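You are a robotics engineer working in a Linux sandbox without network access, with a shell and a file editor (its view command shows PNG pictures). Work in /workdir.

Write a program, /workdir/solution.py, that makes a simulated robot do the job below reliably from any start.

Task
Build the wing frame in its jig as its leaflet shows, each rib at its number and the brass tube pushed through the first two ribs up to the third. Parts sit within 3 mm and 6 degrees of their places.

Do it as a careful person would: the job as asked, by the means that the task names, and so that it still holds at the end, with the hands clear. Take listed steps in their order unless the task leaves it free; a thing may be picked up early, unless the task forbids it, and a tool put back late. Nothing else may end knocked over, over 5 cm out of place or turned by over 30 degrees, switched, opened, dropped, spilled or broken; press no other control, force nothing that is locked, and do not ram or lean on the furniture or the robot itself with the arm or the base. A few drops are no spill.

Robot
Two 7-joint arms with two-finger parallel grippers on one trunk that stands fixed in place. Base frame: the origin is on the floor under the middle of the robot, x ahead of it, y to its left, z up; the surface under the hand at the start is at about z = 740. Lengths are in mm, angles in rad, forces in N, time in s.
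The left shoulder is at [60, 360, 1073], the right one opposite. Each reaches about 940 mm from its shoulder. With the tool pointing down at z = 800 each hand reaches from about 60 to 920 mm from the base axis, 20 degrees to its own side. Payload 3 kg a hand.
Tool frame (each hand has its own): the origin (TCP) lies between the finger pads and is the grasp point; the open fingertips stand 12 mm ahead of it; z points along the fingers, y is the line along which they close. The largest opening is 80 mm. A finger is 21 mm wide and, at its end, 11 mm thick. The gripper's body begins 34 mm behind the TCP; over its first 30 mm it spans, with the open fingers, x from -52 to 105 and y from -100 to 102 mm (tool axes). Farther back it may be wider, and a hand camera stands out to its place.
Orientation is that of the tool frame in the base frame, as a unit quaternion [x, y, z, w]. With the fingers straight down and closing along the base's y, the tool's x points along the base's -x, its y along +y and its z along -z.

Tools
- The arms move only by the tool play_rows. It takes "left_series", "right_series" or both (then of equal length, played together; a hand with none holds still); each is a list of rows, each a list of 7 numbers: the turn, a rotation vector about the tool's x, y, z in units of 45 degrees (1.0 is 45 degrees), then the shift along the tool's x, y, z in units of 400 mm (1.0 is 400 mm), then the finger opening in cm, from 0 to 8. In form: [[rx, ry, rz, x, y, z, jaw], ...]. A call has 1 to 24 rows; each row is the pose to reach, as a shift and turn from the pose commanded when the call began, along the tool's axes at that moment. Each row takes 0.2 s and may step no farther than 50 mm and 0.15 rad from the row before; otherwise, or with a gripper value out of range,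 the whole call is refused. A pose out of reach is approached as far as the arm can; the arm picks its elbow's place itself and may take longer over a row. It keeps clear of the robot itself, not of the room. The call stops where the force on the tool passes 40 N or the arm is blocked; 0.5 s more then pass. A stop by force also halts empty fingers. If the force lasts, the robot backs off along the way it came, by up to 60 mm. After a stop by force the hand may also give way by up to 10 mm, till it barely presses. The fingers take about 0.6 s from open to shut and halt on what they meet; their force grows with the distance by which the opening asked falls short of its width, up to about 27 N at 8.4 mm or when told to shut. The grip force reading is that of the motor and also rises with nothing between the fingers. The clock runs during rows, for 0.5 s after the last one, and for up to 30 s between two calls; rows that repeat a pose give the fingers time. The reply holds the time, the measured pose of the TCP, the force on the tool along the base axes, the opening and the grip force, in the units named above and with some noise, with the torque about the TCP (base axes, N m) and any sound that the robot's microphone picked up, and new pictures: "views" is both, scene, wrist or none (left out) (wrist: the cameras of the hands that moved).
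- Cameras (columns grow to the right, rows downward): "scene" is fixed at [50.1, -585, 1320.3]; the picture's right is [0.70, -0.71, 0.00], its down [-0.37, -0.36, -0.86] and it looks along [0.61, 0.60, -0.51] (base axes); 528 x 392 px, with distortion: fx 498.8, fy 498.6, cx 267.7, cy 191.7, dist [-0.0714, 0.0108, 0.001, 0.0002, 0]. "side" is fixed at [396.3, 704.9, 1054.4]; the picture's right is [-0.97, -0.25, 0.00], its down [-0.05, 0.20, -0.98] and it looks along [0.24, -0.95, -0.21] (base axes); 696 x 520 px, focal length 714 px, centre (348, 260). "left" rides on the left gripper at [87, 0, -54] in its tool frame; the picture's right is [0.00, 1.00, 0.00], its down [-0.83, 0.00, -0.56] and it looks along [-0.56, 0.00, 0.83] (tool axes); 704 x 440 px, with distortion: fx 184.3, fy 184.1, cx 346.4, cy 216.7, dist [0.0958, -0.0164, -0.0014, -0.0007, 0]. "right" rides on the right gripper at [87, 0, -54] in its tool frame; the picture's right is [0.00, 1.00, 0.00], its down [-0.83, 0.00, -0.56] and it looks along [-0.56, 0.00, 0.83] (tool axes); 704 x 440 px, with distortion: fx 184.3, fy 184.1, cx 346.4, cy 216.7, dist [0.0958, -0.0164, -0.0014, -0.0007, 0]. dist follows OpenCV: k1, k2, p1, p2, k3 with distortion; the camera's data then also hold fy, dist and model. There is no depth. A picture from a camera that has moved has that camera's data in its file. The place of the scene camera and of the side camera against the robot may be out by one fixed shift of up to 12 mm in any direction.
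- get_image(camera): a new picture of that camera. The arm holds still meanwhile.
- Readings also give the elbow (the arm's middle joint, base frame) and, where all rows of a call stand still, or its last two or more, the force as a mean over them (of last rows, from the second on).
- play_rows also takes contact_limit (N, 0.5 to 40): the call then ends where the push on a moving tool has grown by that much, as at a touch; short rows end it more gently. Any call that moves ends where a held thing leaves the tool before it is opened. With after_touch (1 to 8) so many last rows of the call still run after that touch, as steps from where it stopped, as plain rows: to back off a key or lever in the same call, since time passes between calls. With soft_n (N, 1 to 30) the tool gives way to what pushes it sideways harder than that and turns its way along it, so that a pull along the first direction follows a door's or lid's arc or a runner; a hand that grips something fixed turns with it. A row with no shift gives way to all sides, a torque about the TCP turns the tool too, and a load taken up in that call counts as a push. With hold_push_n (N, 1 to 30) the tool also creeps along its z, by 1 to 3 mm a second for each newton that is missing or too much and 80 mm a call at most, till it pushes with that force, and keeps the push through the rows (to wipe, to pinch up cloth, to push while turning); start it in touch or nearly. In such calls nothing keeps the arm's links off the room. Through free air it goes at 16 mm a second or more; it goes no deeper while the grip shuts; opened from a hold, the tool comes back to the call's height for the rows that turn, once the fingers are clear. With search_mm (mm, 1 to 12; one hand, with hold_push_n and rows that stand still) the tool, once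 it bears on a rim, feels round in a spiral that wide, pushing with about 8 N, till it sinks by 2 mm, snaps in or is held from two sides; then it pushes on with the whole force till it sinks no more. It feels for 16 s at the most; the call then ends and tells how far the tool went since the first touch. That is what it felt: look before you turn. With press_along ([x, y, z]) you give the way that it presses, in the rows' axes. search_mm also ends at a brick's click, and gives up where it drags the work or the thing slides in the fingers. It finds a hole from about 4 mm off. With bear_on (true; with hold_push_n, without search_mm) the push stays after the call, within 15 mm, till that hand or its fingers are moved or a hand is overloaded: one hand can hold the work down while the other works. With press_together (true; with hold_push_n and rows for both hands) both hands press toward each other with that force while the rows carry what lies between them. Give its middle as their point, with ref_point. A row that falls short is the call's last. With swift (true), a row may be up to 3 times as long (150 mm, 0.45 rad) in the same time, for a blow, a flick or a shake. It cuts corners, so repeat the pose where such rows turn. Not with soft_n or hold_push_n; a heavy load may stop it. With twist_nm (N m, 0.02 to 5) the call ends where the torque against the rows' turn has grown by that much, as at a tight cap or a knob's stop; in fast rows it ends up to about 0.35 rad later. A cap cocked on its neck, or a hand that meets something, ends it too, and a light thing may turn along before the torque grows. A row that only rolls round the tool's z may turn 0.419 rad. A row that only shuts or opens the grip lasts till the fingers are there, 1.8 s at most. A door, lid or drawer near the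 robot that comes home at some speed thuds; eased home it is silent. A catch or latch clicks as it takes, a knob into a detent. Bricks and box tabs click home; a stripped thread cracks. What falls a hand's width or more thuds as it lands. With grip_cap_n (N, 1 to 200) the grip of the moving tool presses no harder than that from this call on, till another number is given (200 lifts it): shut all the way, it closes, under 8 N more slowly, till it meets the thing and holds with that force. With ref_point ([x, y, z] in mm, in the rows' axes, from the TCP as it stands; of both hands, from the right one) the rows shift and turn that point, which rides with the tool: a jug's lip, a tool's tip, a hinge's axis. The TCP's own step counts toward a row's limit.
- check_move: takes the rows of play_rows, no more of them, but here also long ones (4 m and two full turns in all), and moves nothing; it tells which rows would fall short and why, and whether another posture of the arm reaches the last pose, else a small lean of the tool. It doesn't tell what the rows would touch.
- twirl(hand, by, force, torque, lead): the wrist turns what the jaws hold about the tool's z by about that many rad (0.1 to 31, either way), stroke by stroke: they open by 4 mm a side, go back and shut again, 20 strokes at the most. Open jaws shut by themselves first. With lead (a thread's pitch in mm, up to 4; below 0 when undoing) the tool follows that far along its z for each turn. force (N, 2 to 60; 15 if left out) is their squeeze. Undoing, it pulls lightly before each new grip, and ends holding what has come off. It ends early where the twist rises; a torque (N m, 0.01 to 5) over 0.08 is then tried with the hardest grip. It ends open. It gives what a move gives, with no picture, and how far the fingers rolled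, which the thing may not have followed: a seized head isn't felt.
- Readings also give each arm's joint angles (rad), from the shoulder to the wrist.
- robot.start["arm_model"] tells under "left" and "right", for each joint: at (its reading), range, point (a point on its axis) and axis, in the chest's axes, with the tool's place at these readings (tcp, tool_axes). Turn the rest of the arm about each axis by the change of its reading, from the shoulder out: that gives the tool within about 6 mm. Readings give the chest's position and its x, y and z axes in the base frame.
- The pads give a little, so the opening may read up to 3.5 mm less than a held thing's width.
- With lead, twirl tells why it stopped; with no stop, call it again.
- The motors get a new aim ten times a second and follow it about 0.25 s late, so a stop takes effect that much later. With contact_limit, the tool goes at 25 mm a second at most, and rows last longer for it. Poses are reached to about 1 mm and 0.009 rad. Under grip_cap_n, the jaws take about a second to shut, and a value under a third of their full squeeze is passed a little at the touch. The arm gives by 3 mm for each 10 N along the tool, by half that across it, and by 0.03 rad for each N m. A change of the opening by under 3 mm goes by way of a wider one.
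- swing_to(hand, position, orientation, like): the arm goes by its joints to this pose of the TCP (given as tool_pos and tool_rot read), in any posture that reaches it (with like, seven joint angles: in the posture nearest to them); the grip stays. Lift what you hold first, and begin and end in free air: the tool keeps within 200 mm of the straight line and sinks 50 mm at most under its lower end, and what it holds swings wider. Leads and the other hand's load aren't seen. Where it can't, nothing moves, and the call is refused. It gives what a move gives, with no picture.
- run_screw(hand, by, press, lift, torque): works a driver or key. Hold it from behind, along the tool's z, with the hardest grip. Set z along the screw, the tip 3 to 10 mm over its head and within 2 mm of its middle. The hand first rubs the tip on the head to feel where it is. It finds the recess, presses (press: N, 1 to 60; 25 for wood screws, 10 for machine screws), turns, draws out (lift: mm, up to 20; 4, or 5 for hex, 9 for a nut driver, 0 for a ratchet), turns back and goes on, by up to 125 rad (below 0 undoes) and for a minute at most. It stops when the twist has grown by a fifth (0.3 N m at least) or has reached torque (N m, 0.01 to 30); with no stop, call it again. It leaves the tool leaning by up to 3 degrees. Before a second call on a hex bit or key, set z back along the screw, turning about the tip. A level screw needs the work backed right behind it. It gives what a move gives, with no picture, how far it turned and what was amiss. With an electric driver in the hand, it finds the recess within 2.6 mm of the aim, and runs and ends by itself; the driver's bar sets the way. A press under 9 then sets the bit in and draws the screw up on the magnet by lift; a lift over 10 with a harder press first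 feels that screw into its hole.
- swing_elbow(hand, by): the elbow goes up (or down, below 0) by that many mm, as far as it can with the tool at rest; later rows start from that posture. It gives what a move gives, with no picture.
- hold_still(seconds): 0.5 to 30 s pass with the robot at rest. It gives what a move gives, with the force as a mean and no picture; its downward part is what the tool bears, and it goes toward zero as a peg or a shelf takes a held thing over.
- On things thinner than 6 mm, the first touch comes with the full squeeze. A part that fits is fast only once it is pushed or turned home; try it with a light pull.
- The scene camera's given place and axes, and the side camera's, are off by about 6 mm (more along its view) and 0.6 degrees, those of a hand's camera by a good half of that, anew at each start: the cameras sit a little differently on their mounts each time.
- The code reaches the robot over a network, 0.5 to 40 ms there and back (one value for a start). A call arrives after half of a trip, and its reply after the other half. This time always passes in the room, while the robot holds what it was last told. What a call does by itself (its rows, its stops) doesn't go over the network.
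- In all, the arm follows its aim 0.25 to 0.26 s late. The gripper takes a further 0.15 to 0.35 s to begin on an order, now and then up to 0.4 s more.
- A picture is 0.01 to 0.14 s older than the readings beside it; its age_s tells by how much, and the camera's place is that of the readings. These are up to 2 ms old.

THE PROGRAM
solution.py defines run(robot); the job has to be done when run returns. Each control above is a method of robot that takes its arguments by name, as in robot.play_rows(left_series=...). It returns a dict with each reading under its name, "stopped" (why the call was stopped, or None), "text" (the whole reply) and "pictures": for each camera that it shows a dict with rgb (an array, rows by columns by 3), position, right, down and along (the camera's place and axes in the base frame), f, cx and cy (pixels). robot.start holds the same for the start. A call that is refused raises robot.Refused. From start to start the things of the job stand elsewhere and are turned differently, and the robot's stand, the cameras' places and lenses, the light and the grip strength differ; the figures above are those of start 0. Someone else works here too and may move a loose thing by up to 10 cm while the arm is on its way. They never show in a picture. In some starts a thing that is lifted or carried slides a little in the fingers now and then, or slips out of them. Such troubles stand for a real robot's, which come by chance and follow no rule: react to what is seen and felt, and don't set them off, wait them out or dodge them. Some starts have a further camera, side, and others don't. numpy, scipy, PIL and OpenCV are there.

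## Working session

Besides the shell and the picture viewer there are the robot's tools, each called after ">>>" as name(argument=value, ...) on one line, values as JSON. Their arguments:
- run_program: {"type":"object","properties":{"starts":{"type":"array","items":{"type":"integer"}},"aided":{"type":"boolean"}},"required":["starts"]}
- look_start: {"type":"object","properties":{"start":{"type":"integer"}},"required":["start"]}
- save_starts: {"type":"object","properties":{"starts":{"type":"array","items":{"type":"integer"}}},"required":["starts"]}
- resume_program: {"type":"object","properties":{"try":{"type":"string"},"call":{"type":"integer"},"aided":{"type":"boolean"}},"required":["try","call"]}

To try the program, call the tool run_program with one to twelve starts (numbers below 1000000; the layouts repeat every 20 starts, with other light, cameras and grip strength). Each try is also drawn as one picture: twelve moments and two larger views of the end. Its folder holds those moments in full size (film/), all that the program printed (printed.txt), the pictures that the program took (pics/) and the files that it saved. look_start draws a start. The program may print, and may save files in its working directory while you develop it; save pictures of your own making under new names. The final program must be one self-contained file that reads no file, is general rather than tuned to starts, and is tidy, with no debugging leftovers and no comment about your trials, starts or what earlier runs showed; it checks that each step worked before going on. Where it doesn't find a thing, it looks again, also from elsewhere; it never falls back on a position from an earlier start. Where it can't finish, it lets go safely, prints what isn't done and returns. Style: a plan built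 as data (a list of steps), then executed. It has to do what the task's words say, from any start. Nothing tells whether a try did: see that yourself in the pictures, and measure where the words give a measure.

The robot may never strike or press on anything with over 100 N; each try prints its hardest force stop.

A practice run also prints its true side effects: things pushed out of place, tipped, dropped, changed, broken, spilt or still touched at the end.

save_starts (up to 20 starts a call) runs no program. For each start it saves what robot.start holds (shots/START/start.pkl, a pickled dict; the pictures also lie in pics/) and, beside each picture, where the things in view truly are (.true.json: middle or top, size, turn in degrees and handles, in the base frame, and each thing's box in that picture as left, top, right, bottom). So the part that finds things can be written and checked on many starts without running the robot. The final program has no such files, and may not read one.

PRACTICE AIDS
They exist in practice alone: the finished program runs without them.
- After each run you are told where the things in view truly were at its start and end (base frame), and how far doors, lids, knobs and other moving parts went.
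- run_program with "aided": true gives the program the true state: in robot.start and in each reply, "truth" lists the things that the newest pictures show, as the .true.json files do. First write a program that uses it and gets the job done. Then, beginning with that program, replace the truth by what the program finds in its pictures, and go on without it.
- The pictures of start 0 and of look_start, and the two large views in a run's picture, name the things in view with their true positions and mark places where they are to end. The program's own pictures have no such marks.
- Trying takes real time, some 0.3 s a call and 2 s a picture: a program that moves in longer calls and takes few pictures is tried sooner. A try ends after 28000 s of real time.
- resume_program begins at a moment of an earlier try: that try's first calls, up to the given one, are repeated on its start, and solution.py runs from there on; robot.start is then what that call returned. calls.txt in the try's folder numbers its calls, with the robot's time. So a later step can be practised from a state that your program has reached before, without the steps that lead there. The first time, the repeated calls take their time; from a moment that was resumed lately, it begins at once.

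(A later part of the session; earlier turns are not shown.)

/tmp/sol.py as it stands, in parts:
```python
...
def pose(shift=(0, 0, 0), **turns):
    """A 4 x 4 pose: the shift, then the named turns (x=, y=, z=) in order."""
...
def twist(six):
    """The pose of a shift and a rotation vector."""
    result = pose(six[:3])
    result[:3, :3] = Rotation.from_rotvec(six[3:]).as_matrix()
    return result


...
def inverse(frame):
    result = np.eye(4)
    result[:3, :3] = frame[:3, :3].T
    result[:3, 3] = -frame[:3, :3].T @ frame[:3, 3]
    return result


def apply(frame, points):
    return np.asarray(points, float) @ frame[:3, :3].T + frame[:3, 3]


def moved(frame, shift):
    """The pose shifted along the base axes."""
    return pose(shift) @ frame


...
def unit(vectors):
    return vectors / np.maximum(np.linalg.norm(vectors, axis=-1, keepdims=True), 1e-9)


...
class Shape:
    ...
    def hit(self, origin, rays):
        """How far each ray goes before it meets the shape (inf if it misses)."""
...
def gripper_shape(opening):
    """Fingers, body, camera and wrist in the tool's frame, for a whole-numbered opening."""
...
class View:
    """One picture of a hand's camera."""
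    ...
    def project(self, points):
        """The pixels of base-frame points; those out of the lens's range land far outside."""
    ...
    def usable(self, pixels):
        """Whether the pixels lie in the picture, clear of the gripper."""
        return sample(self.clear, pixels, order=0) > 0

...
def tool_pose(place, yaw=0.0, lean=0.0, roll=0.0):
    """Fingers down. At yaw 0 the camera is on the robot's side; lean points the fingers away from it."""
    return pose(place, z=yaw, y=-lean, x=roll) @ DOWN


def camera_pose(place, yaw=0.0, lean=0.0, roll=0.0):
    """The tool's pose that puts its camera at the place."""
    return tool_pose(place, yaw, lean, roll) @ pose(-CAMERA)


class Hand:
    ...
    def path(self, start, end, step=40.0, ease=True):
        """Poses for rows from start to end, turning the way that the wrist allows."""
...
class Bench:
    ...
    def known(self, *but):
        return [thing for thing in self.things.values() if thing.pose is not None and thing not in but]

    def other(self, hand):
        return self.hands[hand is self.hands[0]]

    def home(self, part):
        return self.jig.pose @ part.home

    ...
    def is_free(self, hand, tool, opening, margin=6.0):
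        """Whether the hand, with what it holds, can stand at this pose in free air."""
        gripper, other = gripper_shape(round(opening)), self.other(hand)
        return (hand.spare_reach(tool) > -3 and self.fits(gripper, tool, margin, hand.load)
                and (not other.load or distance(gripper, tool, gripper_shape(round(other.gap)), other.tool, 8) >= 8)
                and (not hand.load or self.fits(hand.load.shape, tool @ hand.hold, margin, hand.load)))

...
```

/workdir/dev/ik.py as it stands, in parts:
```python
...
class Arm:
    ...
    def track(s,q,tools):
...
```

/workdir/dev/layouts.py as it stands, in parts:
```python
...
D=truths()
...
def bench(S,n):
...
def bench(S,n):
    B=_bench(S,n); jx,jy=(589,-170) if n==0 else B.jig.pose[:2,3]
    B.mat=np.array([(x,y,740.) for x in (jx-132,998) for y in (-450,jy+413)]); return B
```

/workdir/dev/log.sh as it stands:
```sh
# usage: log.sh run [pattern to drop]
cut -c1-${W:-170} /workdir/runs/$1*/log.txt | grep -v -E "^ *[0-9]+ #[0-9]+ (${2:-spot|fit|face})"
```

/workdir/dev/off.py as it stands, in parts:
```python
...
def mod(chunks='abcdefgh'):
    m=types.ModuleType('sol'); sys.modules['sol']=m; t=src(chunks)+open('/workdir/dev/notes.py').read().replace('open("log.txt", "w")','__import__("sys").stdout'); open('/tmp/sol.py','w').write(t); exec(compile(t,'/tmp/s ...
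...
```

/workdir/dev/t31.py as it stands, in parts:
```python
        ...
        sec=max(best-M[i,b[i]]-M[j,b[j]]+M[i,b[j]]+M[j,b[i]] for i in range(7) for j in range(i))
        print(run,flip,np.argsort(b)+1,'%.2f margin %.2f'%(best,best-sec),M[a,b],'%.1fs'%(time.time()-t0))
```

```bash
cd /workdir/dev; cat layouts.py ik.py off.py t34.py | head -150; grep -h -E "route (tube|rib 1|rib 7)" ../runs/0[23]*/log.txt | awk '{print $4,$5,$6,$7,$8}' | sed -E 's/[0-9]+\.[0-9]+ //' | awk '{print $1,$2,($1=="rib")?$3:""}' | sort | uniq -c
```

```text
from off import *
import re,ast
def truths():
    D={}
    for l in open('/workdir/all.txt'):
        if l.startswith('====='): cur=int(l.split()[1]);D[cur]={}
        else:
            m=re.match(r'\s+(.*?) (\[.*?\]) (\[.*?\]) (\S+) (\[.*\])',l)
            D[cur].setdefault(m[1],[]).append((np.array(ast.literal_eval(m[2])),float(m[4])))
    return D
D=truths()
class Rb: start={f'{s}_{k}':v for s in('left','right') for k,v in dict(tool_pos=[430,470 if s=='left' else -470,1010],tool_rot=[0,1,0,0],finger_gap=80,ft_force=[0,0,0],**{"joint angles":[0]*7}).items()}
ORD='first second third fourth fifth sixth seventh'.split(); SLOT={5:0,3:1,7:2,1:3,4:4,6:5,2:6}
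def bench(S,n):
    pose=S.pose; d=D[n]; B=S.Bench(Rb); K=B.things
    c,y=d['wing jig'][0]; B.jig.pose=pose((c[0],c[1],754.2),z=y+90)
    jx,jy=(589,-170) if n==0 else c[:2]
    B.leaflet.pose=pose((jx+250,jy+90,740))
    c,y=d['balsa trailing edge'][0]; B.rack.pose=pose((c[0],c[1],740),z=y+90)@pose((-48,0,0))
    for nm,x in (('trailing edge',48),('leading edge',21),('lower spar',-2),('upper spar',-25)): K[nm].pose=B.rack.pose@pose((x,0,18),z=90)
    c,y=d['balsa tip block'][0]; K['tip block'].pose=pose((c[0],c[1],740),z=y+90)
    c,y=d['brass joiner tube'][0]; y=y if y>0 else y+180; K['tube'].pose=pose(c,z=y,y=-12 if n in(8,13) else 0)
    for k in range(7):
        if ORD[k]+' rib' in d:
            c,y=d[ORD[k]+' rib'][0]; t=K[f'rib {k+1}']; mid=(t.shape.low+t.shape.high)[0]/2
            B.holder.pose=pose((c[0],c[1],740),z=y)@pose((-S.SLOTS[SLOT[k+1]],15.5-mid,0)); break
    for k in range(7): K[f'rib {k+1}'].pose=B.holder.pose@pose((S.SLOTS[SLOT[k+1]],-15.5,12),z=90)
    return B
_bench=bench
def bench(S,n):
    B=_bench(S,n); jx,jy=(589,-170) if n==0 else B.jig.pose[:2,3]
    B.mat=np.array([(x,y,740.) for x in (jx-132,998) for y in (-450,jy+413)]); return B
from off import *
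from layouts import Rb
from scipy.spatial.transform import Rotation as R
S=mod('abcde')
AM=pickle.load(open('/workdir/shots/0/start.pkl','rb'))['arm_model']
class Arm:
    def __init__(s,side):
        m=AM[side]; s.at=np.array(m['at']); s.rng=np.array(m['range']); s.pt=np.array(m['point'])+(0,0,1073.3); s.ax=S.unit(np.array(m['axis']))
        s.T=S.pose(np.array(m['tcp'])+(0,0,1073.3)); s.T[:3,:3]=R.from_matrix(np.array(m['tool_axes']).T).as_matrix()
    def fk(s,q):
        M=np.eye(4); P=[];A=[]
        for p,a,d in zip(s.pt,s.ax,q-s.at):
            P.append(M[:3,:3]@p+M[:3,3]);A.append(M[:3,:3]@a)
            E=np.eye(4); E[:3,:3]=cv2.Rodrigues(a*d)[0]; E[:3,3]=p-E[:3,:3]@p; M=M@E
        T=M@s.T; P=np.array(P);A=np.array(A)
        return T,np.vstack([np.cross(A,T[:3,3]-P).T/300,A.T]),P
    def track(s,q,tools):
        mid=s.rng.mean(1); half=np.ptp(s.rng,axis=1)/2; worst=9
        for G in tools:
            for _ in range(3):
                T,J,P=s.fk(q); e=np.r_[(G-T)[:3,3]/300,cv2.Rodrigues(G[:3,:3]@T[:3,:3].T)[0].ravel()]
                Jp=J.T@np.linalg.inv(J@J.T+1e-3*np.eye(6)); u=(q-mid)/half
                q=np.clip(q+Jp@e+(np.eye(7)-Jp@J)@(-0.15*u**5-0.01*(q-s.at)),*s.rng.T)
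            worst=min(worst,np.min(half-abs(q-mid)))
        T,J,P=s.fk(q); err=np.linalg.norm(S.untwist(S.inverse(T)@G)/[300,300,300,1,1,1])
        return q,(worst if err<0.01 else -1),P
if __name__=='__main__':
    h=S.Hand(Rb,'right'); a=Arm('right'); q0,_,_=a.track(a.at,h.path(a.T,h.rest))
    for X in (520,580):
      Rs=R.random(1500,random_state=1); data=[]
      for r in Rs:
        G=S.pose((X,-15,960)); G[:3,:3]=r.as_matrix()
        if G[2,2]>0.4 or G[1,2]<-0.6: data.append(-1); continue
        q,w,P=a.track(q0,h.path(h.rest,G,60,ease=False)); data.append(w if P[3,2]>850 else -1)
      data=np.array(data); ok=data>0.1; print(X,ok.mean())
      best=[]
      for yaw in range(-90,121,15):
        for lean in range(-30,61,15):
          for roll in range(0,91,15):
            I=S.tool_pose((0,0,0),yaw,lean,roll); ang=np.degrees((R.from_matrix(I[:3,:3]).inv()*Rs).magnitude())
            best.append((ok[ang<70].mean(),ok[ang<50].mean(),yaw,lean,roll,np.round(I[:3,2],2)))
      for b in sorted(best,key=lambda b:-b[0])[:6]: print(b)
      pickle.dump((Rs,data),open('/tmp/ik%d.pkl'%X,'wb'))
import sys,json,glob,os,pickle,types,time
import numpy as np, cv2
from PIL import Image
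np.set_printoptions(precision=2,suppress=True,linewidth=170)
def src(chunks='abcde'):
    return ''.join(open(f).read() for f in sorted(glob.glob('/workdir/src/*.py')) if os.path.basename(f)[0] in chunks)
def mod(chunks='abcdefgh'):
    m=types.ModuleType('sol'); sys.modules['sol']=m; t=src(chunks)+open('/workdir/dev/notes.py').read().replace('open("log.txt", "w")','__import__("sys").stdout'); open('/tmp/sol.py','w').write(t); exec(compile(t,'/tmp/sol.py','exec'),m.__dict__); return m
MOUNT=None
def views(S,run,hands=None,gap=80):
    hands=hands or {s:types.SimpleNamespace(side=s,gap=gap,tool=None,mount_error=np.eye(4)) for s in ('left','right')}
    M=S.twist(np.array([87,0,-53.4,-0.467,-0.468,1.519])); out=[]
    for f in sorted(glob.glob(run+'/pics/*.png')):
        n=os.path.basename(f)[:-4]; side=n.split('_')[1]
        if side not in hands or n.startswith('000'): continue
        p=json.load(open(f[:-4]+'.json')); p['rgb']=np.array(Image.open(f).convert('RGB'))
        G=S.pose(p['position']); G[:3,:3]=np.transpose([p['right'],p['down'],p['along']])
        hands[side].tool=G@S.inverse(M)
        v=S.View(hands[side],p); v.name=n; out.append(v)
    return out
def grid(ims,cols,f='/workdir/pics/sheet.png'):
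    ims=[np.clip(i,0,255).astype(np.uint8) for i in ims]; h=max(i.shape[0] for i in ims); w=max(i.shape[1] for i in ims)
    ims=[np.pad(i,((0,h+2-i.shape[0]),(0,w+2-i.shape[1]),(0,0))) for i in ims]
    while len(ims)%cols: ims.append(0*ims[0])
    Image.fromarray(np.vstack([np.hstack(ims[i:i+cols]) for i in range(0,len(ims),cols)])).save(f)
def overlay(S,v,things,others=(),sc=2,mask=False):
    im=cv2.resize((255*(v.rgb/255.)**0.75).astype(np.uint8),None,fx=sc,fy=sc,interpolation=cv2.INTER_CUBIC)
    if mask:
        m=cv2.resize(v.clear,None,fx=sc,fy=sc,interpolation=cv2.INTER_NEAREST); im[m==0]=(im[m==0]*[1,.6,1]).astype(np.uint8)
    for t in things:
        smp=S.outline_samples(v,t,[o for o in others if o is not t]); p,px,n,g=S.find_edges(v,t,smp,2,False)
        uv=v.project(S.apply(t.pose,p)); g=g&(abs(np.sum((px-uv)*n,1))<1)
        for u,k in zip(uv,g): cv2.circle(im,tuple(np.round((u+.5)*sc-.5).astype(int)),1,(0,255,255) if k else (255,0,0),-1)
    return im
from off import *
from layouts import Rb
def state(S,path):
    st=pickle.load(open('/workdir/runs/'+path,'rb')); B=S.Bench(Rb)
    for n,p in st['poses'].items(): B.things[n].pose=p
    B.built=[B.things[n] for n in st['built']]; B.calibrated=True; B.mat=st.get("mat",S.box((500,998),(-450,st["poses"]["jig"][1,3]+413),(740,)))
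    for h,d in zip(B.hands,st['hands']): h.__dict__.update(d); h.load=d['load'] and B.things[d['load']]
    return B
if __name__=='__main__':
    S=mod('abcdefg')
    B=state(S,'026_start32/'+os.path.basename(glob.glob('/workdir/runs/026_start32/state_*')[0])); p=B.things['tip block']
    print(S._fmt(B.leaflet.pose),S._fmt(p.pose))
    r=S.choose_route(B,p,[B.home(p)]); h=r.grip.hand; tool=S.moved(r.grip.tool,(p.pose-r.source)[:3,3]); print(S._fmt(tool))
    for back,up,asides in ((0, 70, (60, -60, 0)), (0, 120, (-110, 110, 30, -30)), (70, 90, (60, -60, 0)), (140, 110, (60, -60, 0))):
        for a in asides:
            t=S.moved(tool@S.pose((-20,a,0)),(-back,0,up)); print(back,up,a,'%.0f'%h.spare_reach(t),B.is_free(h,t,80),h.yaw(t))
     10 rib 1 0
     10 rib 1 L
     11 rib 1 Lf
     27 rib 1 R
     10 rib 7 0
      6 rib 7 L
      3 rib 7 Lf
     34 rib 7 R
     10 tube 0 
     22 tube Lf 
     58 tube R 
```

```bash
cd /workdir/dev; cat > t60.py <<'E'
import warnings; warnings.simplefilter('ignore')
from layouts import *
import ik,itertools
S=mod('abcdefg'); pose=S.pose; S.note=lambda *a: None
arms={s:ik.Arm(s) for s in ('left','right')}
def feas(h,*stops):
    a=arms[h.side]; q,_,_=a.track(a.at,h.path(a.T,h.aim,60,ease=False)); tools=[]
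    for s,e in zip((h.aim,*stops),stops): tools+=h.path(s,e,60,ease=False)
    return a.track(q,tools)
print(sorted({(D[n]['wing jig'][0][0][0],D[n]['wing jig'][0][0][1]) for n in D}))
for n,hi,flip in ((16,0,0),(1,1,180),(6,0,0),(6,1,180)):
    B=bench(S,n); 
    for t in B.things.values():
        if t.kind!='fixture': t.pose=B.home(t)
    tube=B.things['tube']; h=B.hands[hi]; o=B.other(h); o.aim=o.tool=o.rest
    h.load=tube; h.hold=S.inverse(S.tool_pose((18,0,9),flip)); h.gap=7
    def put(out): tube.pose=B.home(tube)@pose((out,0,0)); h.tool=h.aim=tube.pose@S.inverse(h.hold)
    put(96); T=S.apply(tube.pose,(-30,0,0)); res=[]
    for az,d,el,dy,dl in itertools.product(range(-60,61,20),(120,150,180,210,240),(10,20,30),(-30,0,30),(0,15)):
        cam=T+pose(z=az,y=el)[:3,0]*-d; tool=S.camera_pose(cam,az+dy,56-el-dl)
        ok=True
        for out in (41,96): put(out); ok=ok and B.is_free(o,tool,80,6)
        if not ok: continue
        pts=S.apply(tube.pose,[(x,0,4) for x in range(-50,51,5)]); vis=np.ones(len(pts),bool)
        for sh,P in [(S.gripper_shape(7),h.tool)]+[(t.bulk,t.pose) for t in B.known(tube)]:
            e=S.apply(S.inverse(P),cam); r=S.apply(S.inverse(P),pts)-e; vis&=sh.hit(e,S.unit(r))>np.linalg.norm(r,axis=1)-.5
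        if vis.mean()>.55 and vis[0]: res.append((d/np.cos(np.radians(el)),az,d,el,dy,dl,round(vis.mean(),2),tool))
    res.sort(key=lambda r:r[0]); print(n,h.side,B.jig.pose[:2,3],len(res))
    for r in res[:14]:
        q,w,P=feas(o,S.moved(r[-1],60*S.UP),r[-1]); print('  ',r[1:-1],'margin %.2f'%w,'elbow',P[3].round(),'wrist',P[5].round())
E
python t60.py
```

```text
[(np.float64(539.0), np.float64(-220.0)), (np.float64(539.0), np.float64(-170.0)), (np.float64(539.0), np.float64(-120.0)), (np.float64(539.0), np.float64(-70.0)), (np.float64(575.0), np.float64(-191.0)), (np.float64(589.0), np.float64(-220.0)), (np.float64(589.0), np.float64(-170.0)), (np.float64(589.0), np.float64(-120.0)), (np.float64(589.0), np.float64(-70.0)), (np.float64(639.0), np.float64(-220.0)), (np.float64(639.0), np.float64(-120.0)), (np.float64(639.0), np.float64(-70.0))]
16 right [ 639. -220.] 2
   (0, 240, 10, 0, 0, np.float64(0.76)) margin -1.00 elbow [ 252.  264. 1320.] wrist [ 384.   33. 1031.]
   (0, 240, 10, 0, 15, np.float64(0.76)) margin 0.06 elbow [ 228.  216. 1313.] wrist [ 420.   49. 1013.]
1 left [639. -70.] 2
   (0, 240, 10, 0, 0, np.float64(0.76)) margin -1.00 elbow [ 242. -201. 1293.] wrist [ 380.   51. 1026.]
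   (0, 240, 10, 0, 15, np.float64(0.76)) margin 0.22 elbow [ 221. -169. 1284.] wrist [ 408.   36. 1006.]
6 right [539. -70.] 1
   (0, 240, 10, 0, 15, np.float64(0.76)) margin 0.12 elbow [  62.  134. 1309.] wrist [265. 204. 980.]
6 left [539. -70.] 2
   (0, 240, 10, 0, 0, np.float64(0.76)) margin -1.00 elbow [ 286. -246. 1280.] wrist [ 284.   57. 1030.]
   (0, 240, 10, 0, 15, np.float64(0.76)) margin -1.00 elbow [ 222. -199. 1307.] wrist [ 327.   46. 1018.]
```

```bash
cd /workdir/dev; cat > t61.py <<'E'
import warnings; warnings.simplefilter('ignore')
from layouts import *
import ik,itertools
S=mod('abcdefg'); pose=S.pose; S.note=lambda *a: None
arms={s:ik.Arm(s) for s in ('left','right')}
def feas(h,*stops):
    a=arms[h.side]; q,_,_=a.track(a.at,h.path(a.T,h.aim,60,ease=False)); tools=[]
    for s,e in zip((h.aim,*stops),stops): tools+=h.path(s,e,60,ease=False)
    return a.track(q,tools)
M=S.twist(np.array([87,0,-53.4,-0.467,-0.468,1.519]))
def view(h,tool):
    G=tool@M; h.tool=tool; h.gap=80
    return S.View(h,dict(rgb=np.zeros((440,704,3)),f=184,cx=346,cy=217,dist=[0.0958,-0.0164,0,0,0],position=G[:3,3],right=G[:3,0],down=G[:3,1],along=G[:3,2]))
for n,hi,flip in ((16,0,0),(1,1,180),(6,0,0),(6,1,180)):
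    B=bench(S,n); 
    for t in B.things.values():
        if t.kind!='fixture': t.pose=B.home(t)
    tube=B.things['tube']; h=B.hands[hi]; o=B.other(h); o.aim=o.tool=o.rest
    h.load=tube; h.hold=S.inverse(S.tool_pose((18,0,9),flip)); h.gap=7
    def put(out): tube.pose=B.home(tube)@pose((out,0,0)); h.tool=h.aim=tube.pose@S.inverse(h.hold)
    put(96); T=S.apply(tube.pose,(-50,0,0)); res=[]; V=view(o,np.eye(4)); o.tool=o.rest
    print('cam',(h.tool@M)[:3,3]-T)
    pts=S.apply(tube.pose,[(x,0,4) for x in range(-50,51,5)])
    for x,y,z in itertools.product(range(-200,-59,20),range(-120,181,30),(40,60,80,100,120)):
        cam=T+(x,y,z); r=cam-T-(0,20,0); d=np.linalg.norm(r); sens=abs(r[0])/d
        if d/sens>260: continue
        vis=np.ones(len(pts),bool)
        put(96)
        for sh,P in [(S.gripper_shape(7),h.tool)]+[(t.bulk,t.pose) for t in B.known(tube)]:
            e=S.apply(S.inverse(P),cam); q=S.apply(S.inverse(P),pts)-e; vis&=sh.hit(e,S.unit(q))>np.linalg.norm(q,axis=1)-.5
        if vis.mean()<.4 or not vis[0]: continue
        for yaw,lean,roll in itertools.product(range(-120,121,30),(-30,-15,0,15,30),(-30,0,30)):
            tool=S.camera_pose(cam,yaw,lean,roll); loc=S.apply(S.inverse(tool),pts[vis]); px=V.project(loc)
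            if not (V.usable(px).all() and (abs(px[:,0]-346)<270).all()): continue
            if B.is_free(o,tool,80,6): res.append((d/sens,x,y,z,yaw,lean,roll,int(vis.sum()),bool(vis[-1]),tool))
    res.sort(key=lambda r:r[0]); print(n,h.side,B.jig.pose[:2,3],len(res)); k=0
    for r in res[:150]:
        q,w,P=feas(o,S.moved(r[-1],60*S.UP),r[-1]); put(41); fr=B.is_free(o,r[-1],80,6)
        if w>0.2 and k<14: k+=1; print('  %.0f'%r[0],r[1:-1],fr,'margin %.2f'%w,'elbow',P[3].round(),'wrist',P[5].round())
E
timeout 570 python t61.py
```

```text
cam [  0.  -19.   62.4]
16 right [ 639. -220.] 112
  166 (-140, 30, 60, -90, 0, 30, 9, False) False margin 0.63 elbow [ 257.  184. 1265.] wrist [435. -24. 982.]
  202 (-160, 0, 80, -60, 0, 30, 12, False) False margin 0.69 elbow [ 255.  170. 1253.] wrist [ 438.  -78. 1010.]
  204 (-140, -30, 80, -60, -15, 30, 12, False) False margin 0.78 elbow [ 264.  135. 1194.] wrist [ 456. -143.  993.]
  204 (-140, -30, 80, -60, 0, 30, 12, False) False margin 0.73 elbow [ 260.  153. 1228.] wrist [ 453. -108. 1007.]
  204 (-140, -30, 80, -60, 15, 30, 12, False) False margin 0.67 elbow [ 255.  169. 1253.] wrist [ 453.  -74. 1017.]
  204 (-100, 0, 100, -90, -30, 30, 12, False) False margin 0.83 elbow [ 261.  147. 1218.] wrist [ 440. -113.  985.]
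  204 (-100, 0, 100, -90, -15, 30, 12, False) False margin 0.77 elbow [ 262.  166. 1242.] wrist [ 449.  -83. 1003.]
  207 (-120, 0, 100, -90, -30, 30, 12, False) False margin 0.80 elbow [ 255.  148. 1227.] wrist [ 423. -114.  987.]
  207 (-120, 0, 100, -90, -15, 30, 12, False) False margin 0.74 elbow [ 256.  168. 1250.] wrist [ 432.  -84. 1005.]
  214 (-140, 0, 100, -90, -30, 30, 12, False) True margin 0.78 elbow [ 250.  149. 1235.] wrist [ 406. -114.  989.]
  214 (-140, 0, 100, -90, -15, 30, 12, False) True margin 0.71 elbow [ 250.  169. 1258.] wrist [ 415.  -84. 1007.]
  216 (-160, -30, 80, -60, -15, 30, 12, False) False margin 0.76 elbow [ 259.  137. 1205.] wrist [ 439. -142.  995.]
  216 (-160, -30, 80, -60, 0, 30, 12, False) False margin 0.70 elbow [ 255.  155. 1237.] wrist [ 436. -108. 1009.]
  216 (-160, -30, 80, -60, 15, 30, 12, False) False margin 0.65 elbow [ 249.  171. 1261.] wrist [ 437.  -75. 1019.]
cam [  0.  155.   62.4]
1 left [639. -70.] 89
  189 (-140, 0, 80, -60, 0, 30, 12, False) False margin 0.41 elbow [ 229. -168. 1276.] wrist [388. -23. 947.]
  194 (-120, -30, 80, -60, 0, 30, 12, False) False margin 0.39 elbow [ 249. -190. 1278.] wrist [406. -44. 949.]
  202 (-160, 0, 80, -60, 0, 30, 12, False) False margin 0.37 elbow [ 221. -167. 1282.] wrist [368. -24. 947.]
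  204 (-140, -30, 80, -60, 0, 30, 12, False) False margin 0.35 elbow [ 243. -191. 1284.] wrist [386. -44. 949.]
  204 (-140, -30, 80, -60, 15, 30, 12, False) False margin 0.23 elbow [ 160. -127. 1279.] wrist [388. -64. 965.]
  211 (-140, -60, 60, -30, 30, 30, 12, False) False margin 0.20 elbow [ 219. -155. 1272.] wrist [394. -50. 936.]
  214 (-140, 0, 100, -60, 0, 30, 12, False) False margin 0.44 elbow [ 218. -173. 1289.] wrist [390. -32. 966.]
  216 (-160, -30, 80, -60, 0, 30, 12, False) False margin 0.32 elbow [ 237. -191. 1290.] wrist [366. -45. 949.]
  218 (-180, 0, 80, -60, 0, 30, 12, False) False margin 0.34 elbow [ 214. -167. 1287.] wrist [348. -24. 947.]
  224 (-120, -30, 100, -60, -15, 30, 12, False) False margin 0.35 elbow [ 312. -269. 1260.] wrist [430. -18. 983.]
  224 (-120, -30, 100, -60, 0, 30, 12, False) False margin 0.43 elbow [ 237. -193. 1292.] wrist [408. -53. 967.]
  225 (-160, 0, 100, -60, 0, 30, 12, False) False margin 0.41 elbow [ 209. -172. 1295.] wrist [371. -33. 966.]
  225 (-100, -30, 100, -60, 0, 30, 13, False) False margin 0.46 elbow [ 244. -193. 1285.] wrist [427. -51. 967.]
  227 (-120, -60, 80, -30, 15, 30, 13, False) False margin 0.39 elbow [ 269. -218. 1280.] wrist [436. -57. 964.]
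cam [  0.  -19.   62.4]
6 right [539. -70.] 106
  166 (-140, 30, 60, -90, 0, 30, 9, False) False margin 0.36 elbow [ 231.  261. 1334.] wrist [ 366.  104. 1000.]
  202 (-160, 0, 80, -60, 0, 30, 12, False) False margin 0.46 elbow [ 218.  249. 1337.] wrist [ 362.   66. 1020.]
  204 (-140, -30, 80, -60, -15, 30, 12, False) False margin 0.58 elbow [ 237.  214. 1305.] wrist [ 378.    7. 1002.]
  204 (-140, -30, 80, -60, 0, 30, 12, False) False margin 0.52 elbow [ 227.  234. 1324.] wrist [ 378.   38. 1018.]
  204 (-140, -30, 80, -60, 15, 30, 12, False) False margin 0.44 elbow [ 221.  255. 1338.] wrist [ 382.   64. 1035.]
  204 (-100, 0, 100, -90, -30, 30, 12, False) False margin 0.60 elbow [ 233.  222. 1314.] wrist [364.  30. 997.]
  204 (-100, 0, 100, -90, -15, 30, 12, False) False margin 0.53 elbow [ 225.  243. 1330.] wrist [ 374.   59. 1016.]
  207 (-120, 0, 100, -90, -30, 30, 12, False) False margin 0.57 elbow [ 227.  222. 1318.] wrist [346.  29. 998.]
  207 (-120, 0, 100, -90, -15, 30, 12, False) False margin 0.49 elbow [ 219.  244. 1334.] wrist [ 357.   58. 1017.]
  214 (-140, 0, 100, -90, -30, 30, 12, False) True margin 0.53 elbow [ 221.  223. 1322.] wrist [329.  27. 999.]
  214 (-140, 0, 100, -90, -15, 30, 12, False) True margin 0.45 elbow [ 212.  245. 1338.] wrist [ 340.   56. 1018.]
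  216 (-160, -30, 80, -60, -15, 30, 12, False) False margin 0.55 elbow [ 232.  215. 1310.] wrist [ 361.    7. 1003.]
  216 (-160, -30, 80, -60, 0, 30, 12, False) False margin 0.48 elbow [ 221.  236. 1329.] wrist [ 361.   37. 1020.]
  216 (-160, -30, 80, -60, 15, 30, 12, False) False margin 0.41 elbow [ 215.  258. 1342.] wrist [ 364.   62. 1036.]
cam [  0.  155.   62.4]
6 left [539. -70.] 62
  194 (-120, -30, 80, -60, 0, 30, 12, False) False margin 0.21 elbow [ 222. -193. 1303.] wrist [306. -45. 949.]
  218 (-180, 0, 80, -60, 30, 30, 12, False) False margin 0.25 elbow [ -60.  -97. 1225.] wrist [234.  -9. 980.]
  224 (-120, -30, 100, -60, 0, 30, 12, False) False margin 0.28 elbow [ 196. -192. 1318.] wrist [310. -62. 966.]
  225 (-100, -30, 100, -60, 0, 30, 13, False) False margin 0.31 elbow [ 204. -193. 1314.] wrist [329. -60. 966.]
  227 (-120, -60, 80, -30, 15, 30, 13, False) False margin 0.21 elbow [ 239. -219. 1307.] wrist [335. -54. 964.]
  228 (-100, -60, 80, -30, 15, 30, 13, False) False margin 0.25 elbow [ 244. -219. 1303.] wrist [356. -56. 964.]
  229 (-140, -30, 100, -60, 0, 30, 12, False) False margin 0.25 elbow [ 187. -191. 1322.] wrist [290. -63. 966.]
  229 (-180, -30, 80, -60, 30, 30, 12, False) False margin 0.22 elbow [ -55. -102. 1237.] wrist [232. -36. 978.]
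  229 (-180, -30, 80, 60, 30, -30, 12, False) False margin 0.41 elbow [ 229. -217. 1313.] wrist [ 335.   51. 1046.]
  238 (-180, 0, 100, -60, 30, 30, 12, False) False margin 0.25 elbow [ -66. -105. 1234.] wrist [ 234.   -9. 1000.]
  238 (-180, 0, 100, 120, -30, -30, 12, False) True margin 0.52 elbow [ 206. -149. 1275.] wrist [249. 119. 991.]
  240 (-160, -60, 80, -30, 0, 30, 12, False) False margin 0.48 elbow [ 225. -208. 1311.] wrist [ 372.    7. 1017.]
  240 (-160, -60, 80, 0, 30, 30, 12, False) False margin 0.35 elbow [ 150. -163. 1318.] wrist [ 359.   40. 1055.]
  240 (-80, -60, 80, -30, 15, 30, 13, False) False margin 0.28 elbow [ 249. -218. 1298.] wrist [376. -56. 964.]
```

```bash
cd /workdir; W=150 sh dev/log.sh 030_start76 'face|STATE|ribs|press |spot|fit|found|parked|drag|last look|can_go|route|sight' | awk '/STEP push the tube/{f=1} f' | head -70; for r in 039_start46 030_start70 030_start73 030_start74 030_start79 028_start52 028_start60 028_start61; do echo $r; grep -E "HOLD tube|held tube|fed|rubs|PLACED tube" runs/$r/log.txt | cut -c10-110 | head -7; done
```

```text
 975 #743 STEP push the tube through ribs 1 and 2 up to rib 3 0
1011 #761 shove down True (0.04 -0.30 -0.53) (-0.70 -0.50 0.30)
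1019 #768 shoved (2.74 -60.20 -0.63) (2.08 -59.96 0.00) (-0.40 0.90 2.70)
1026 #771 T-moved tube (755.00 -282.00 744.00 86.00 18.00) (758.00 -340.00 744.00 86.00 18.00)
1043 #792 gripped tube 6.90 (-0.16 -0.09 0.56) (-0.16 -0.10 0.08)
1055 #797 T-held tube (-0.33 0.68 0.11) (-90.00 20.00)
1055 #797 HOLD tube 0.93 -0.97 6.90
1066 #807 fed 88.00 ((0 0) (0 0)) True [87.55 0.08 0.53 | -0.05 -0.38 0.24] (-0.10 1.10 0.90)
1074 #816 fed 88.00 ((-1 0) (-1 0)) True [87.84 -1.02 0.43 | 0.11 0.27 0.32] (0.00 0.30 -0.20)
1082 #825 fed 88.00 ((1 0) (1 0)) True [87.61 1.16 0.40 | 0.03 -0.13 0.32] (-0.20 0.20 1.00)
1088 #830 fed 88.00 ((0 1) (0 1)) True [87.61 0.02 1.70 | 0.03 -0.13 -0.16] (0.80 0.20 -0.50)
1096 #839 fed 88.00 ((0 -1) (0 -1)) True [87.66 0.04 -0.40 | -0.13 0.19 0.32] (-0.20 0.70 -0.50)
1104 #848 fed 88.00 ((-2 0) (-2 0)) True [87.79 -1.65 0.73 | -0.05 -0.05 0.00] (0.30 0.90 -0.40)
1112 #857 fed 88.00 ((2 0) (2 0)) True [87.83 1.72 1.15 | 0.19 0.35 -0.08] (-0.40 1.00 -0.40)
1120 #866 fed 88.00 ((0 2) (0 2)) True [87.68 -0.81 2.45 | 0.03 0.03 -0.08] (-0.50 0.30 -0.40)
1125 #869 fed 88.00 ((0 -2) (0 -2)) True [87.76 -0.11 -1.40 | 0.03 0.19 -0.08] (0.10 1.30 -0.20)
1126 #870 SETBACK the tube does not go through the ribs 
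1143 #877 lowered [0.85 0.93 -10.20 | -0.08 0.08 -0.08] (0.10 0.40 0.40)
1153 #884 T-moved tube (627.00 0.00 805.00 -90.00 20.00) (758.00 -340.00 744.00 86.00 18.00)
1182 #898 STEP push the tube through ribs 1 and 2 up to rib 3 1
1217 #925 gripped tube 7.10 (0.27 -0.38 -0.81) (0.24 -0.04 -0.08)
1229 #930 T-held tube (-0.02 -0.38 -3.43) (-90.00 19.00)
1229 #930 HOLD tube 0.40 0.83 7.10
1240 #940 fed 88.00 ((0 0) (0 0)) True [87.36 -0.09 0.50 | 0.16 -0.33 0.24] (-0.60 0.90 0.00)
1248 #949 fed 88.00 ((-1 0) (-1 0)) True [87.36 -0.73 0.50 | 0.16 -0.33 -0.25] (-0.20 0.40 0.50)
1256 #958 fed 88.00 ((1 0) (1 0)) True [87.59 0.64 -0.54 | -0.01 0.16 -0.25] (0.60 0.20 -0.50)
1263 #967 fed 88.00 ((0 1) (0 1)) True [87.31 -0.02 1.23 | -0.09 0.08 0.24] (0.50 1.00 -0.20)
1270 #976 fed 88.00 ((0 -1) (0 -1)) True [87.45 0.86 -0.97 | 0.08 -0.25 -0.25] (0.30 1.20 1.30)
1277 #985 fed 88.00 ((-2 0) (-2 0)) True [87.18 -2.35 -0.02 | -0.09 0.24 0.32] (0.00 1.30 0.10)
1284 #994 fed 88.00 ((2 0) (2 0)) True [87.45 1.86 0.73 | 0.08 -0.25 -0.25] (-1.10 2.10 -0.10)
1289 #1000 fed 88.00 ((0 2) (0 2)) True [87.53 -0.20 2.68 | 0.08 -0.08 -0.09] (-0.40 0.10 0.20)
1294 #1006 fed 88.00 ((0 -2) (0 -2)) True [87.33 0.20 -1.52 | 0.08 -0.08 -0.09] (0.00 0.60 -0.10)
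1296 #1007 SETBACK the tube does not go through the ribs 
1307 #1015 lowered [0.86 -0.34 -11.29 | -0.00 0.00 0.08] (-0.50 -0.80 -0.20)
1314 #1022 T-moved tube (627.00 1.00 802.00 -90.00 19.00) (759.00 -341.00 744.00 86.00 18.00)
1332 #1033 STEP push the tube through ribs 1 and 2 up to rib 3 2
1356 #1048 gripped tube 7.10 (0.12 -0.30 0.16) (0.02 0.08 0.19)
1366 #1053 T-held tube (-0.36 -0.53 -2.67) (-90.00 19.00)
1367 #1053 HOLD tube 0.32 2.12 7.10
1373 #1060 fed 88.00 ((0 0) (0 0)) True [87.63 0.08 0.22 | -0.08 0.08 0.06] (0.30 -0.10 -0.10)
1379 #1069 fed 88.00 ((-1 0) (-1 0)) True [87.62 -0.59 0.02 | -0.08 0.08 -0.02] (-0.40 1.00 -0.40)
1385 #1076 fed 88.00 ((1 0) (1 0)) True [87.69 0.77 -0.10 | 0.32 0.32 -0.02] (0.20 1.20 -0.30)
1392 #1085 fed 88.00 ((0 1) (0 1)) True [87.74 0.29 1.20 | -0.16 -0.00 -0.02] (0.00 0.80 -0.30)
1397 #1091 fed 88.00 ((0 -1) (0 -1)) True [87.94 -0.01 -0.60 | -0.16 -0.00 -0.02] (0.10 1.40 0.00)
1401 #1096 fed 88.00 ((-2 0) (-2 0)) True [87.74 -2.03 0.10 | -0.16 -0.00 0.06] (-0.30 0.80 0.30)
1405 #1100 fed 88.00 ((2 0) (2 0)) True [87.60 2.03 0.78 | 0.24 0.24 0.06] (0.20 1.00 -1.00)
1412 #1109 fed 88.00 ((0 2) (0 2)) True [87.64 -0.13 2.50 | -0.16 -0.00 0.06] (-0.20 0.80 0.50)
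1419 #1118 fed 88.00 ((0 -2) (0 -2)) True [87.65 -0.67 -1.83 | -0.40 -0.08 -0.26] (0.60 1.20 -0.40)
1421 #1119 SETBACK the tube does not go through the ribs 
1432 #1126 lowered [0.52 0.05 -8.80 | 0.09 0.24 0.08] (0.00 -0.50 0.60)
1441 #1133 T-moved tube (626.00 -1.00 802.00 -90.00 19.00) (759.00 -341.00 744.00 86.00 18.00)
1464 #1147 STEP push the tube through ribs 1 and 2 up to rib 3 3
1490 #1171 gripped tube 6.60 (-0.18 0.25 -0.06) (0.17 0.15 0.15)
1501 #1176 T-held tube (0.11 0.47 -2.14) (-90.00 18.00)
1501 #1176 HOLD tube 0.60 0.17 7.00
1511 #1186 fed 88.00 ((0 0) (0 0)) True [87.53 0.39 0.54 | -0.00 -0.01 -0.10] (0.50 0.60 -0.80)
1518 #1195 fed 88.00 ((-1 0) (-1 0)) True [87.43 -1.99 1.74 | 0.16 -0.01 -0.10] (0.20 0.90 -0.20)
1523 #1201 fed 88.00 ((1 0) (1 0)) True [87.63 1.41 0.54 | 0.16 -0.01 -0.10] (-0.20 1.40 0.10)
1530 #1210 fed 88.00 ((0 1) (0 1)) True [87.34 0.13 2.32 | 0.40 -0.09 0.30] (0.60 0.00 0.30)
1538 #1219 fed 88.00 ((0 -1) (0 -1)) True [87.51 0.51 -1.11 | -0.00 -0.49 -0.18] (0.40 1.00 0.00)
1545 #1228 fed 88.00 ((-2 0) (-2 0)) True [87.55 -2.64 0.39 | -0.00 -0.17 0.30] (0.20 0.30 0.20)
1550 #1233 fed 88.00 ((2 0) (2 0)) True [87.56 1.81 0.09 | -0.00 -0.17 -0.18] (0.70 0.60 -0.10)
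1552 #1235 stopped stopped in row 1 (right hand): the held thing left the tool; the commanded pose is now the measured one
1552 #1235 SHORT [626.25 13.17 786.85 | 180.00 -0.01 -89.90] [626.50 12.70 785.50 | 180.00 0.16 -90.08] 117.54 time: 1839.7 (0.35 0.81 0.26 1.66 -0.29
1553 #1236 SETBACK the right hand stopped in row 1 (right hand): the held thing left the tool; the commanded pose is now the measured one 
1556 #1238 UNDONE (push the tube through ribs 1 and 2 up to rib 3 check the whole frame)
039_start46
 T-held tube (0.36 0.15 0.35) (-90.00 0.00)
 HOLD tube 0.76 (-2.19 0.15) 6.40
 T-held tube (-0.28 -0.15 1.20) (-90.00 1.00)
 HOLD tube 0.92 (2.61 0.13) 6.40
 fed 88.00 ((0 0) (0 0)) False [82.28 -0.03 0.01 | -0.03 0.05 0.15] (0.60 -0.80 0.70)
 fed 44.00 ((0 0) (0 0)) False [40.98 0.08 0.09 | -0.03 0.05 0.15] (-0.10 -0.50 0.50)
 PLACED tube 0.94 [0.33 0.22 0.67 | -0.01 0.58 0.01] (0.33 0.23 1.17)
030_start70
 T-held tube (0.34 -0.15 0.50) (-90.00 2.00)
 HOLD tube 0.81 0.15 7.20
 fed 88.00 ((0 0) (0 0)) False [83.07 0.35 -0.23 | 0.03 -0.04 0.06] (-0.30 0.30 -0.50)
 fed 44.00 ((0 0) (0 0)) False [40.97 -0.28 0.13 | 0.03 -0.04 0.06] (-0.30 -0.10 -0.50)
 PLACED tube 0.95 [-0.76 -0.10 0.15 | 0.02 0.56 -0.09] (0.76 0.18 0.64)
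 PLACED tube 0.96 [0.01 -0.46 -0.97 | 0.21 -0.11 0.00] (0.01 0.47 1.07)
030_start73
 T-held tube (-0.60 -0.52 0.27) (-90.00 1.00)
 HOLD tube 0.80 -0.18 6.50
 fed 88.00 ((0 0) (0 0)) False [82.30 -0.57 0.73 | 0.09 0.07 0.26] (-0.10 -0.40 0.20)
 fed 44.00 ((0 0) (0 0)) False [40.65 0.21 0.32 | -0.07 -0.25 0.09] (0.20 -0.30 -0.10)
 PLACED tube 0.94 [1.12 -0.43 0.55 | -0.01 0.33 -0.18] (1.12 0.58 0.84)
 PLACED tube 0.96 [2.36 -0.71 -0.65 | 0.13 0.25 -0.55] (2.36 1.18 0.87)
030_start74
 T-held tube (0.17 0.40 -1.43) (-90.00 3.00)
 HOLD tube 0.82 0.36 7.00
 fed 88.00 ((0 0) (0 0)) True [87.41 -0.24 -0.18 | -0.10 0.02 -0.19] (-0.20 0.70 0.70)
 fed 88.00 ((-1 0) (-1 0)) True [87.40 -0.94 0.42 | -0.10 0.02 -0.19] (0.10 1.40 0.30)
 fed 88.00 ((1 0) (1 0)) True [87.51 1.51 -0.09 | -0.10 0.02 0.29] (-0.10 0.40 0.20)
 fed 88.00 ((0 1) (0 1)) True [87.51 0.25 1.14 | 0.30 -0.22 -0.11] (-0.80 1.20 0.20)
 fed 88.00 ((0 -1) (0 -1)) True [87.61 -0.40 -0.98 | -0.10 0.02 -0.03] (-0.20 0.90 1.10)
030_start79
 T-held tube (-0.37 0.50 0.86) (-90.00 0.00)
 HOLD tube 0.88 0.09 6.90
 fed 88.00 ((0 0) (0 0)) False [82.30 0.53 -1.13 | -0.02 0.12 -0.24] (0.50 0.70 -0.20)
 fed 44.00 ((0 0) (0 0)) False [42.01 0.37 0.71 | 0.14 -0.04 0.01] (-0.70 -0.30 -0.30)
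 PLACED tube 0.94 [-0.37 -0.17 0.03 | -0.00 0.51 -0.37] (0.38 0.49 0.47)
 PLACED tube 0.95 [0.54 -0.36 -0.90 | 0.06 -0.18 -0.23] (0.54 0.56 1.06)
028_start52
 T-held tube (-0.22 -0.10 0.01) (-90.00 4.00)
 HOLD tube 0.80 0.26 6.90
 fed 88.00 ((0 0) (0 0)) False [81.81 0.42 -0.03 | -0.04 0.10 -0.07] (1.00 0.20 0.10)
 fed 44.00 ((0 0) (0 0)) False [40.61 -0.63 -0.57 | -0.04 0.10 -0.07] (-0.60 -0.70 -0.20)
 PLACED tube 0.81 [3.11 0.15 -0.71 | -0.00 0.01 0.06] (3.11 0.20 0.72)
 PLACED tube 0.95 [1.00 -0.14 -0.97 | 0.41 -0.27 0.21] (1.00 0.33 1.21)
028_start60
 T-held tube (0.74 -0.41 0.26) (-83.00 4.00)
 HOLD tube 0.92 0.02 7.10
 fed 88.00 ((0 0) (0 0)) False [82.13 0.44 0.17 | 0.15 -0.06 -0.14] (-0.60 -0.30 0.20)
 fed 44.00 ((0 0) (0 0)) False [41.79 -0.10 1.20 | 0.15 -0.06 -0.14] (-0.50 -0.90 0.40)
 PLACED tube 0.82 [2.27 -0.42 -0.70 | -0.02 0.11 -0.21] (2.27 0.60 0.80)
 PLACED tube 0.96 [0.91 -0.55 -0.62 | 0.08 0.04 -0.28] (0.91 0.80 0.66)
028_start61
 T-held tube (0.96 0.18 -0.83) (90.00 1.00)
 HOLD tube 0.84 0.76 7.00
 fed 88.00 ((0 0) (0 0)) True [85.47 -0.26 0.03 | -0.10 -0.11 -0.09] (-0.70 -0.30 0.50)
 fed 88.00 ((-1 0) (-1 0)) False [81.77 -0.96 0.53 | -0.10 -0.11 -0.09] (-0.20 0.30 -0.10)
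 fed 44.00 ((-1 0) (-1 0)) False [41.63 -0.80 -0.11 | -0.02 0.13 -0.09] (0.10 0.10 -0.10)
```

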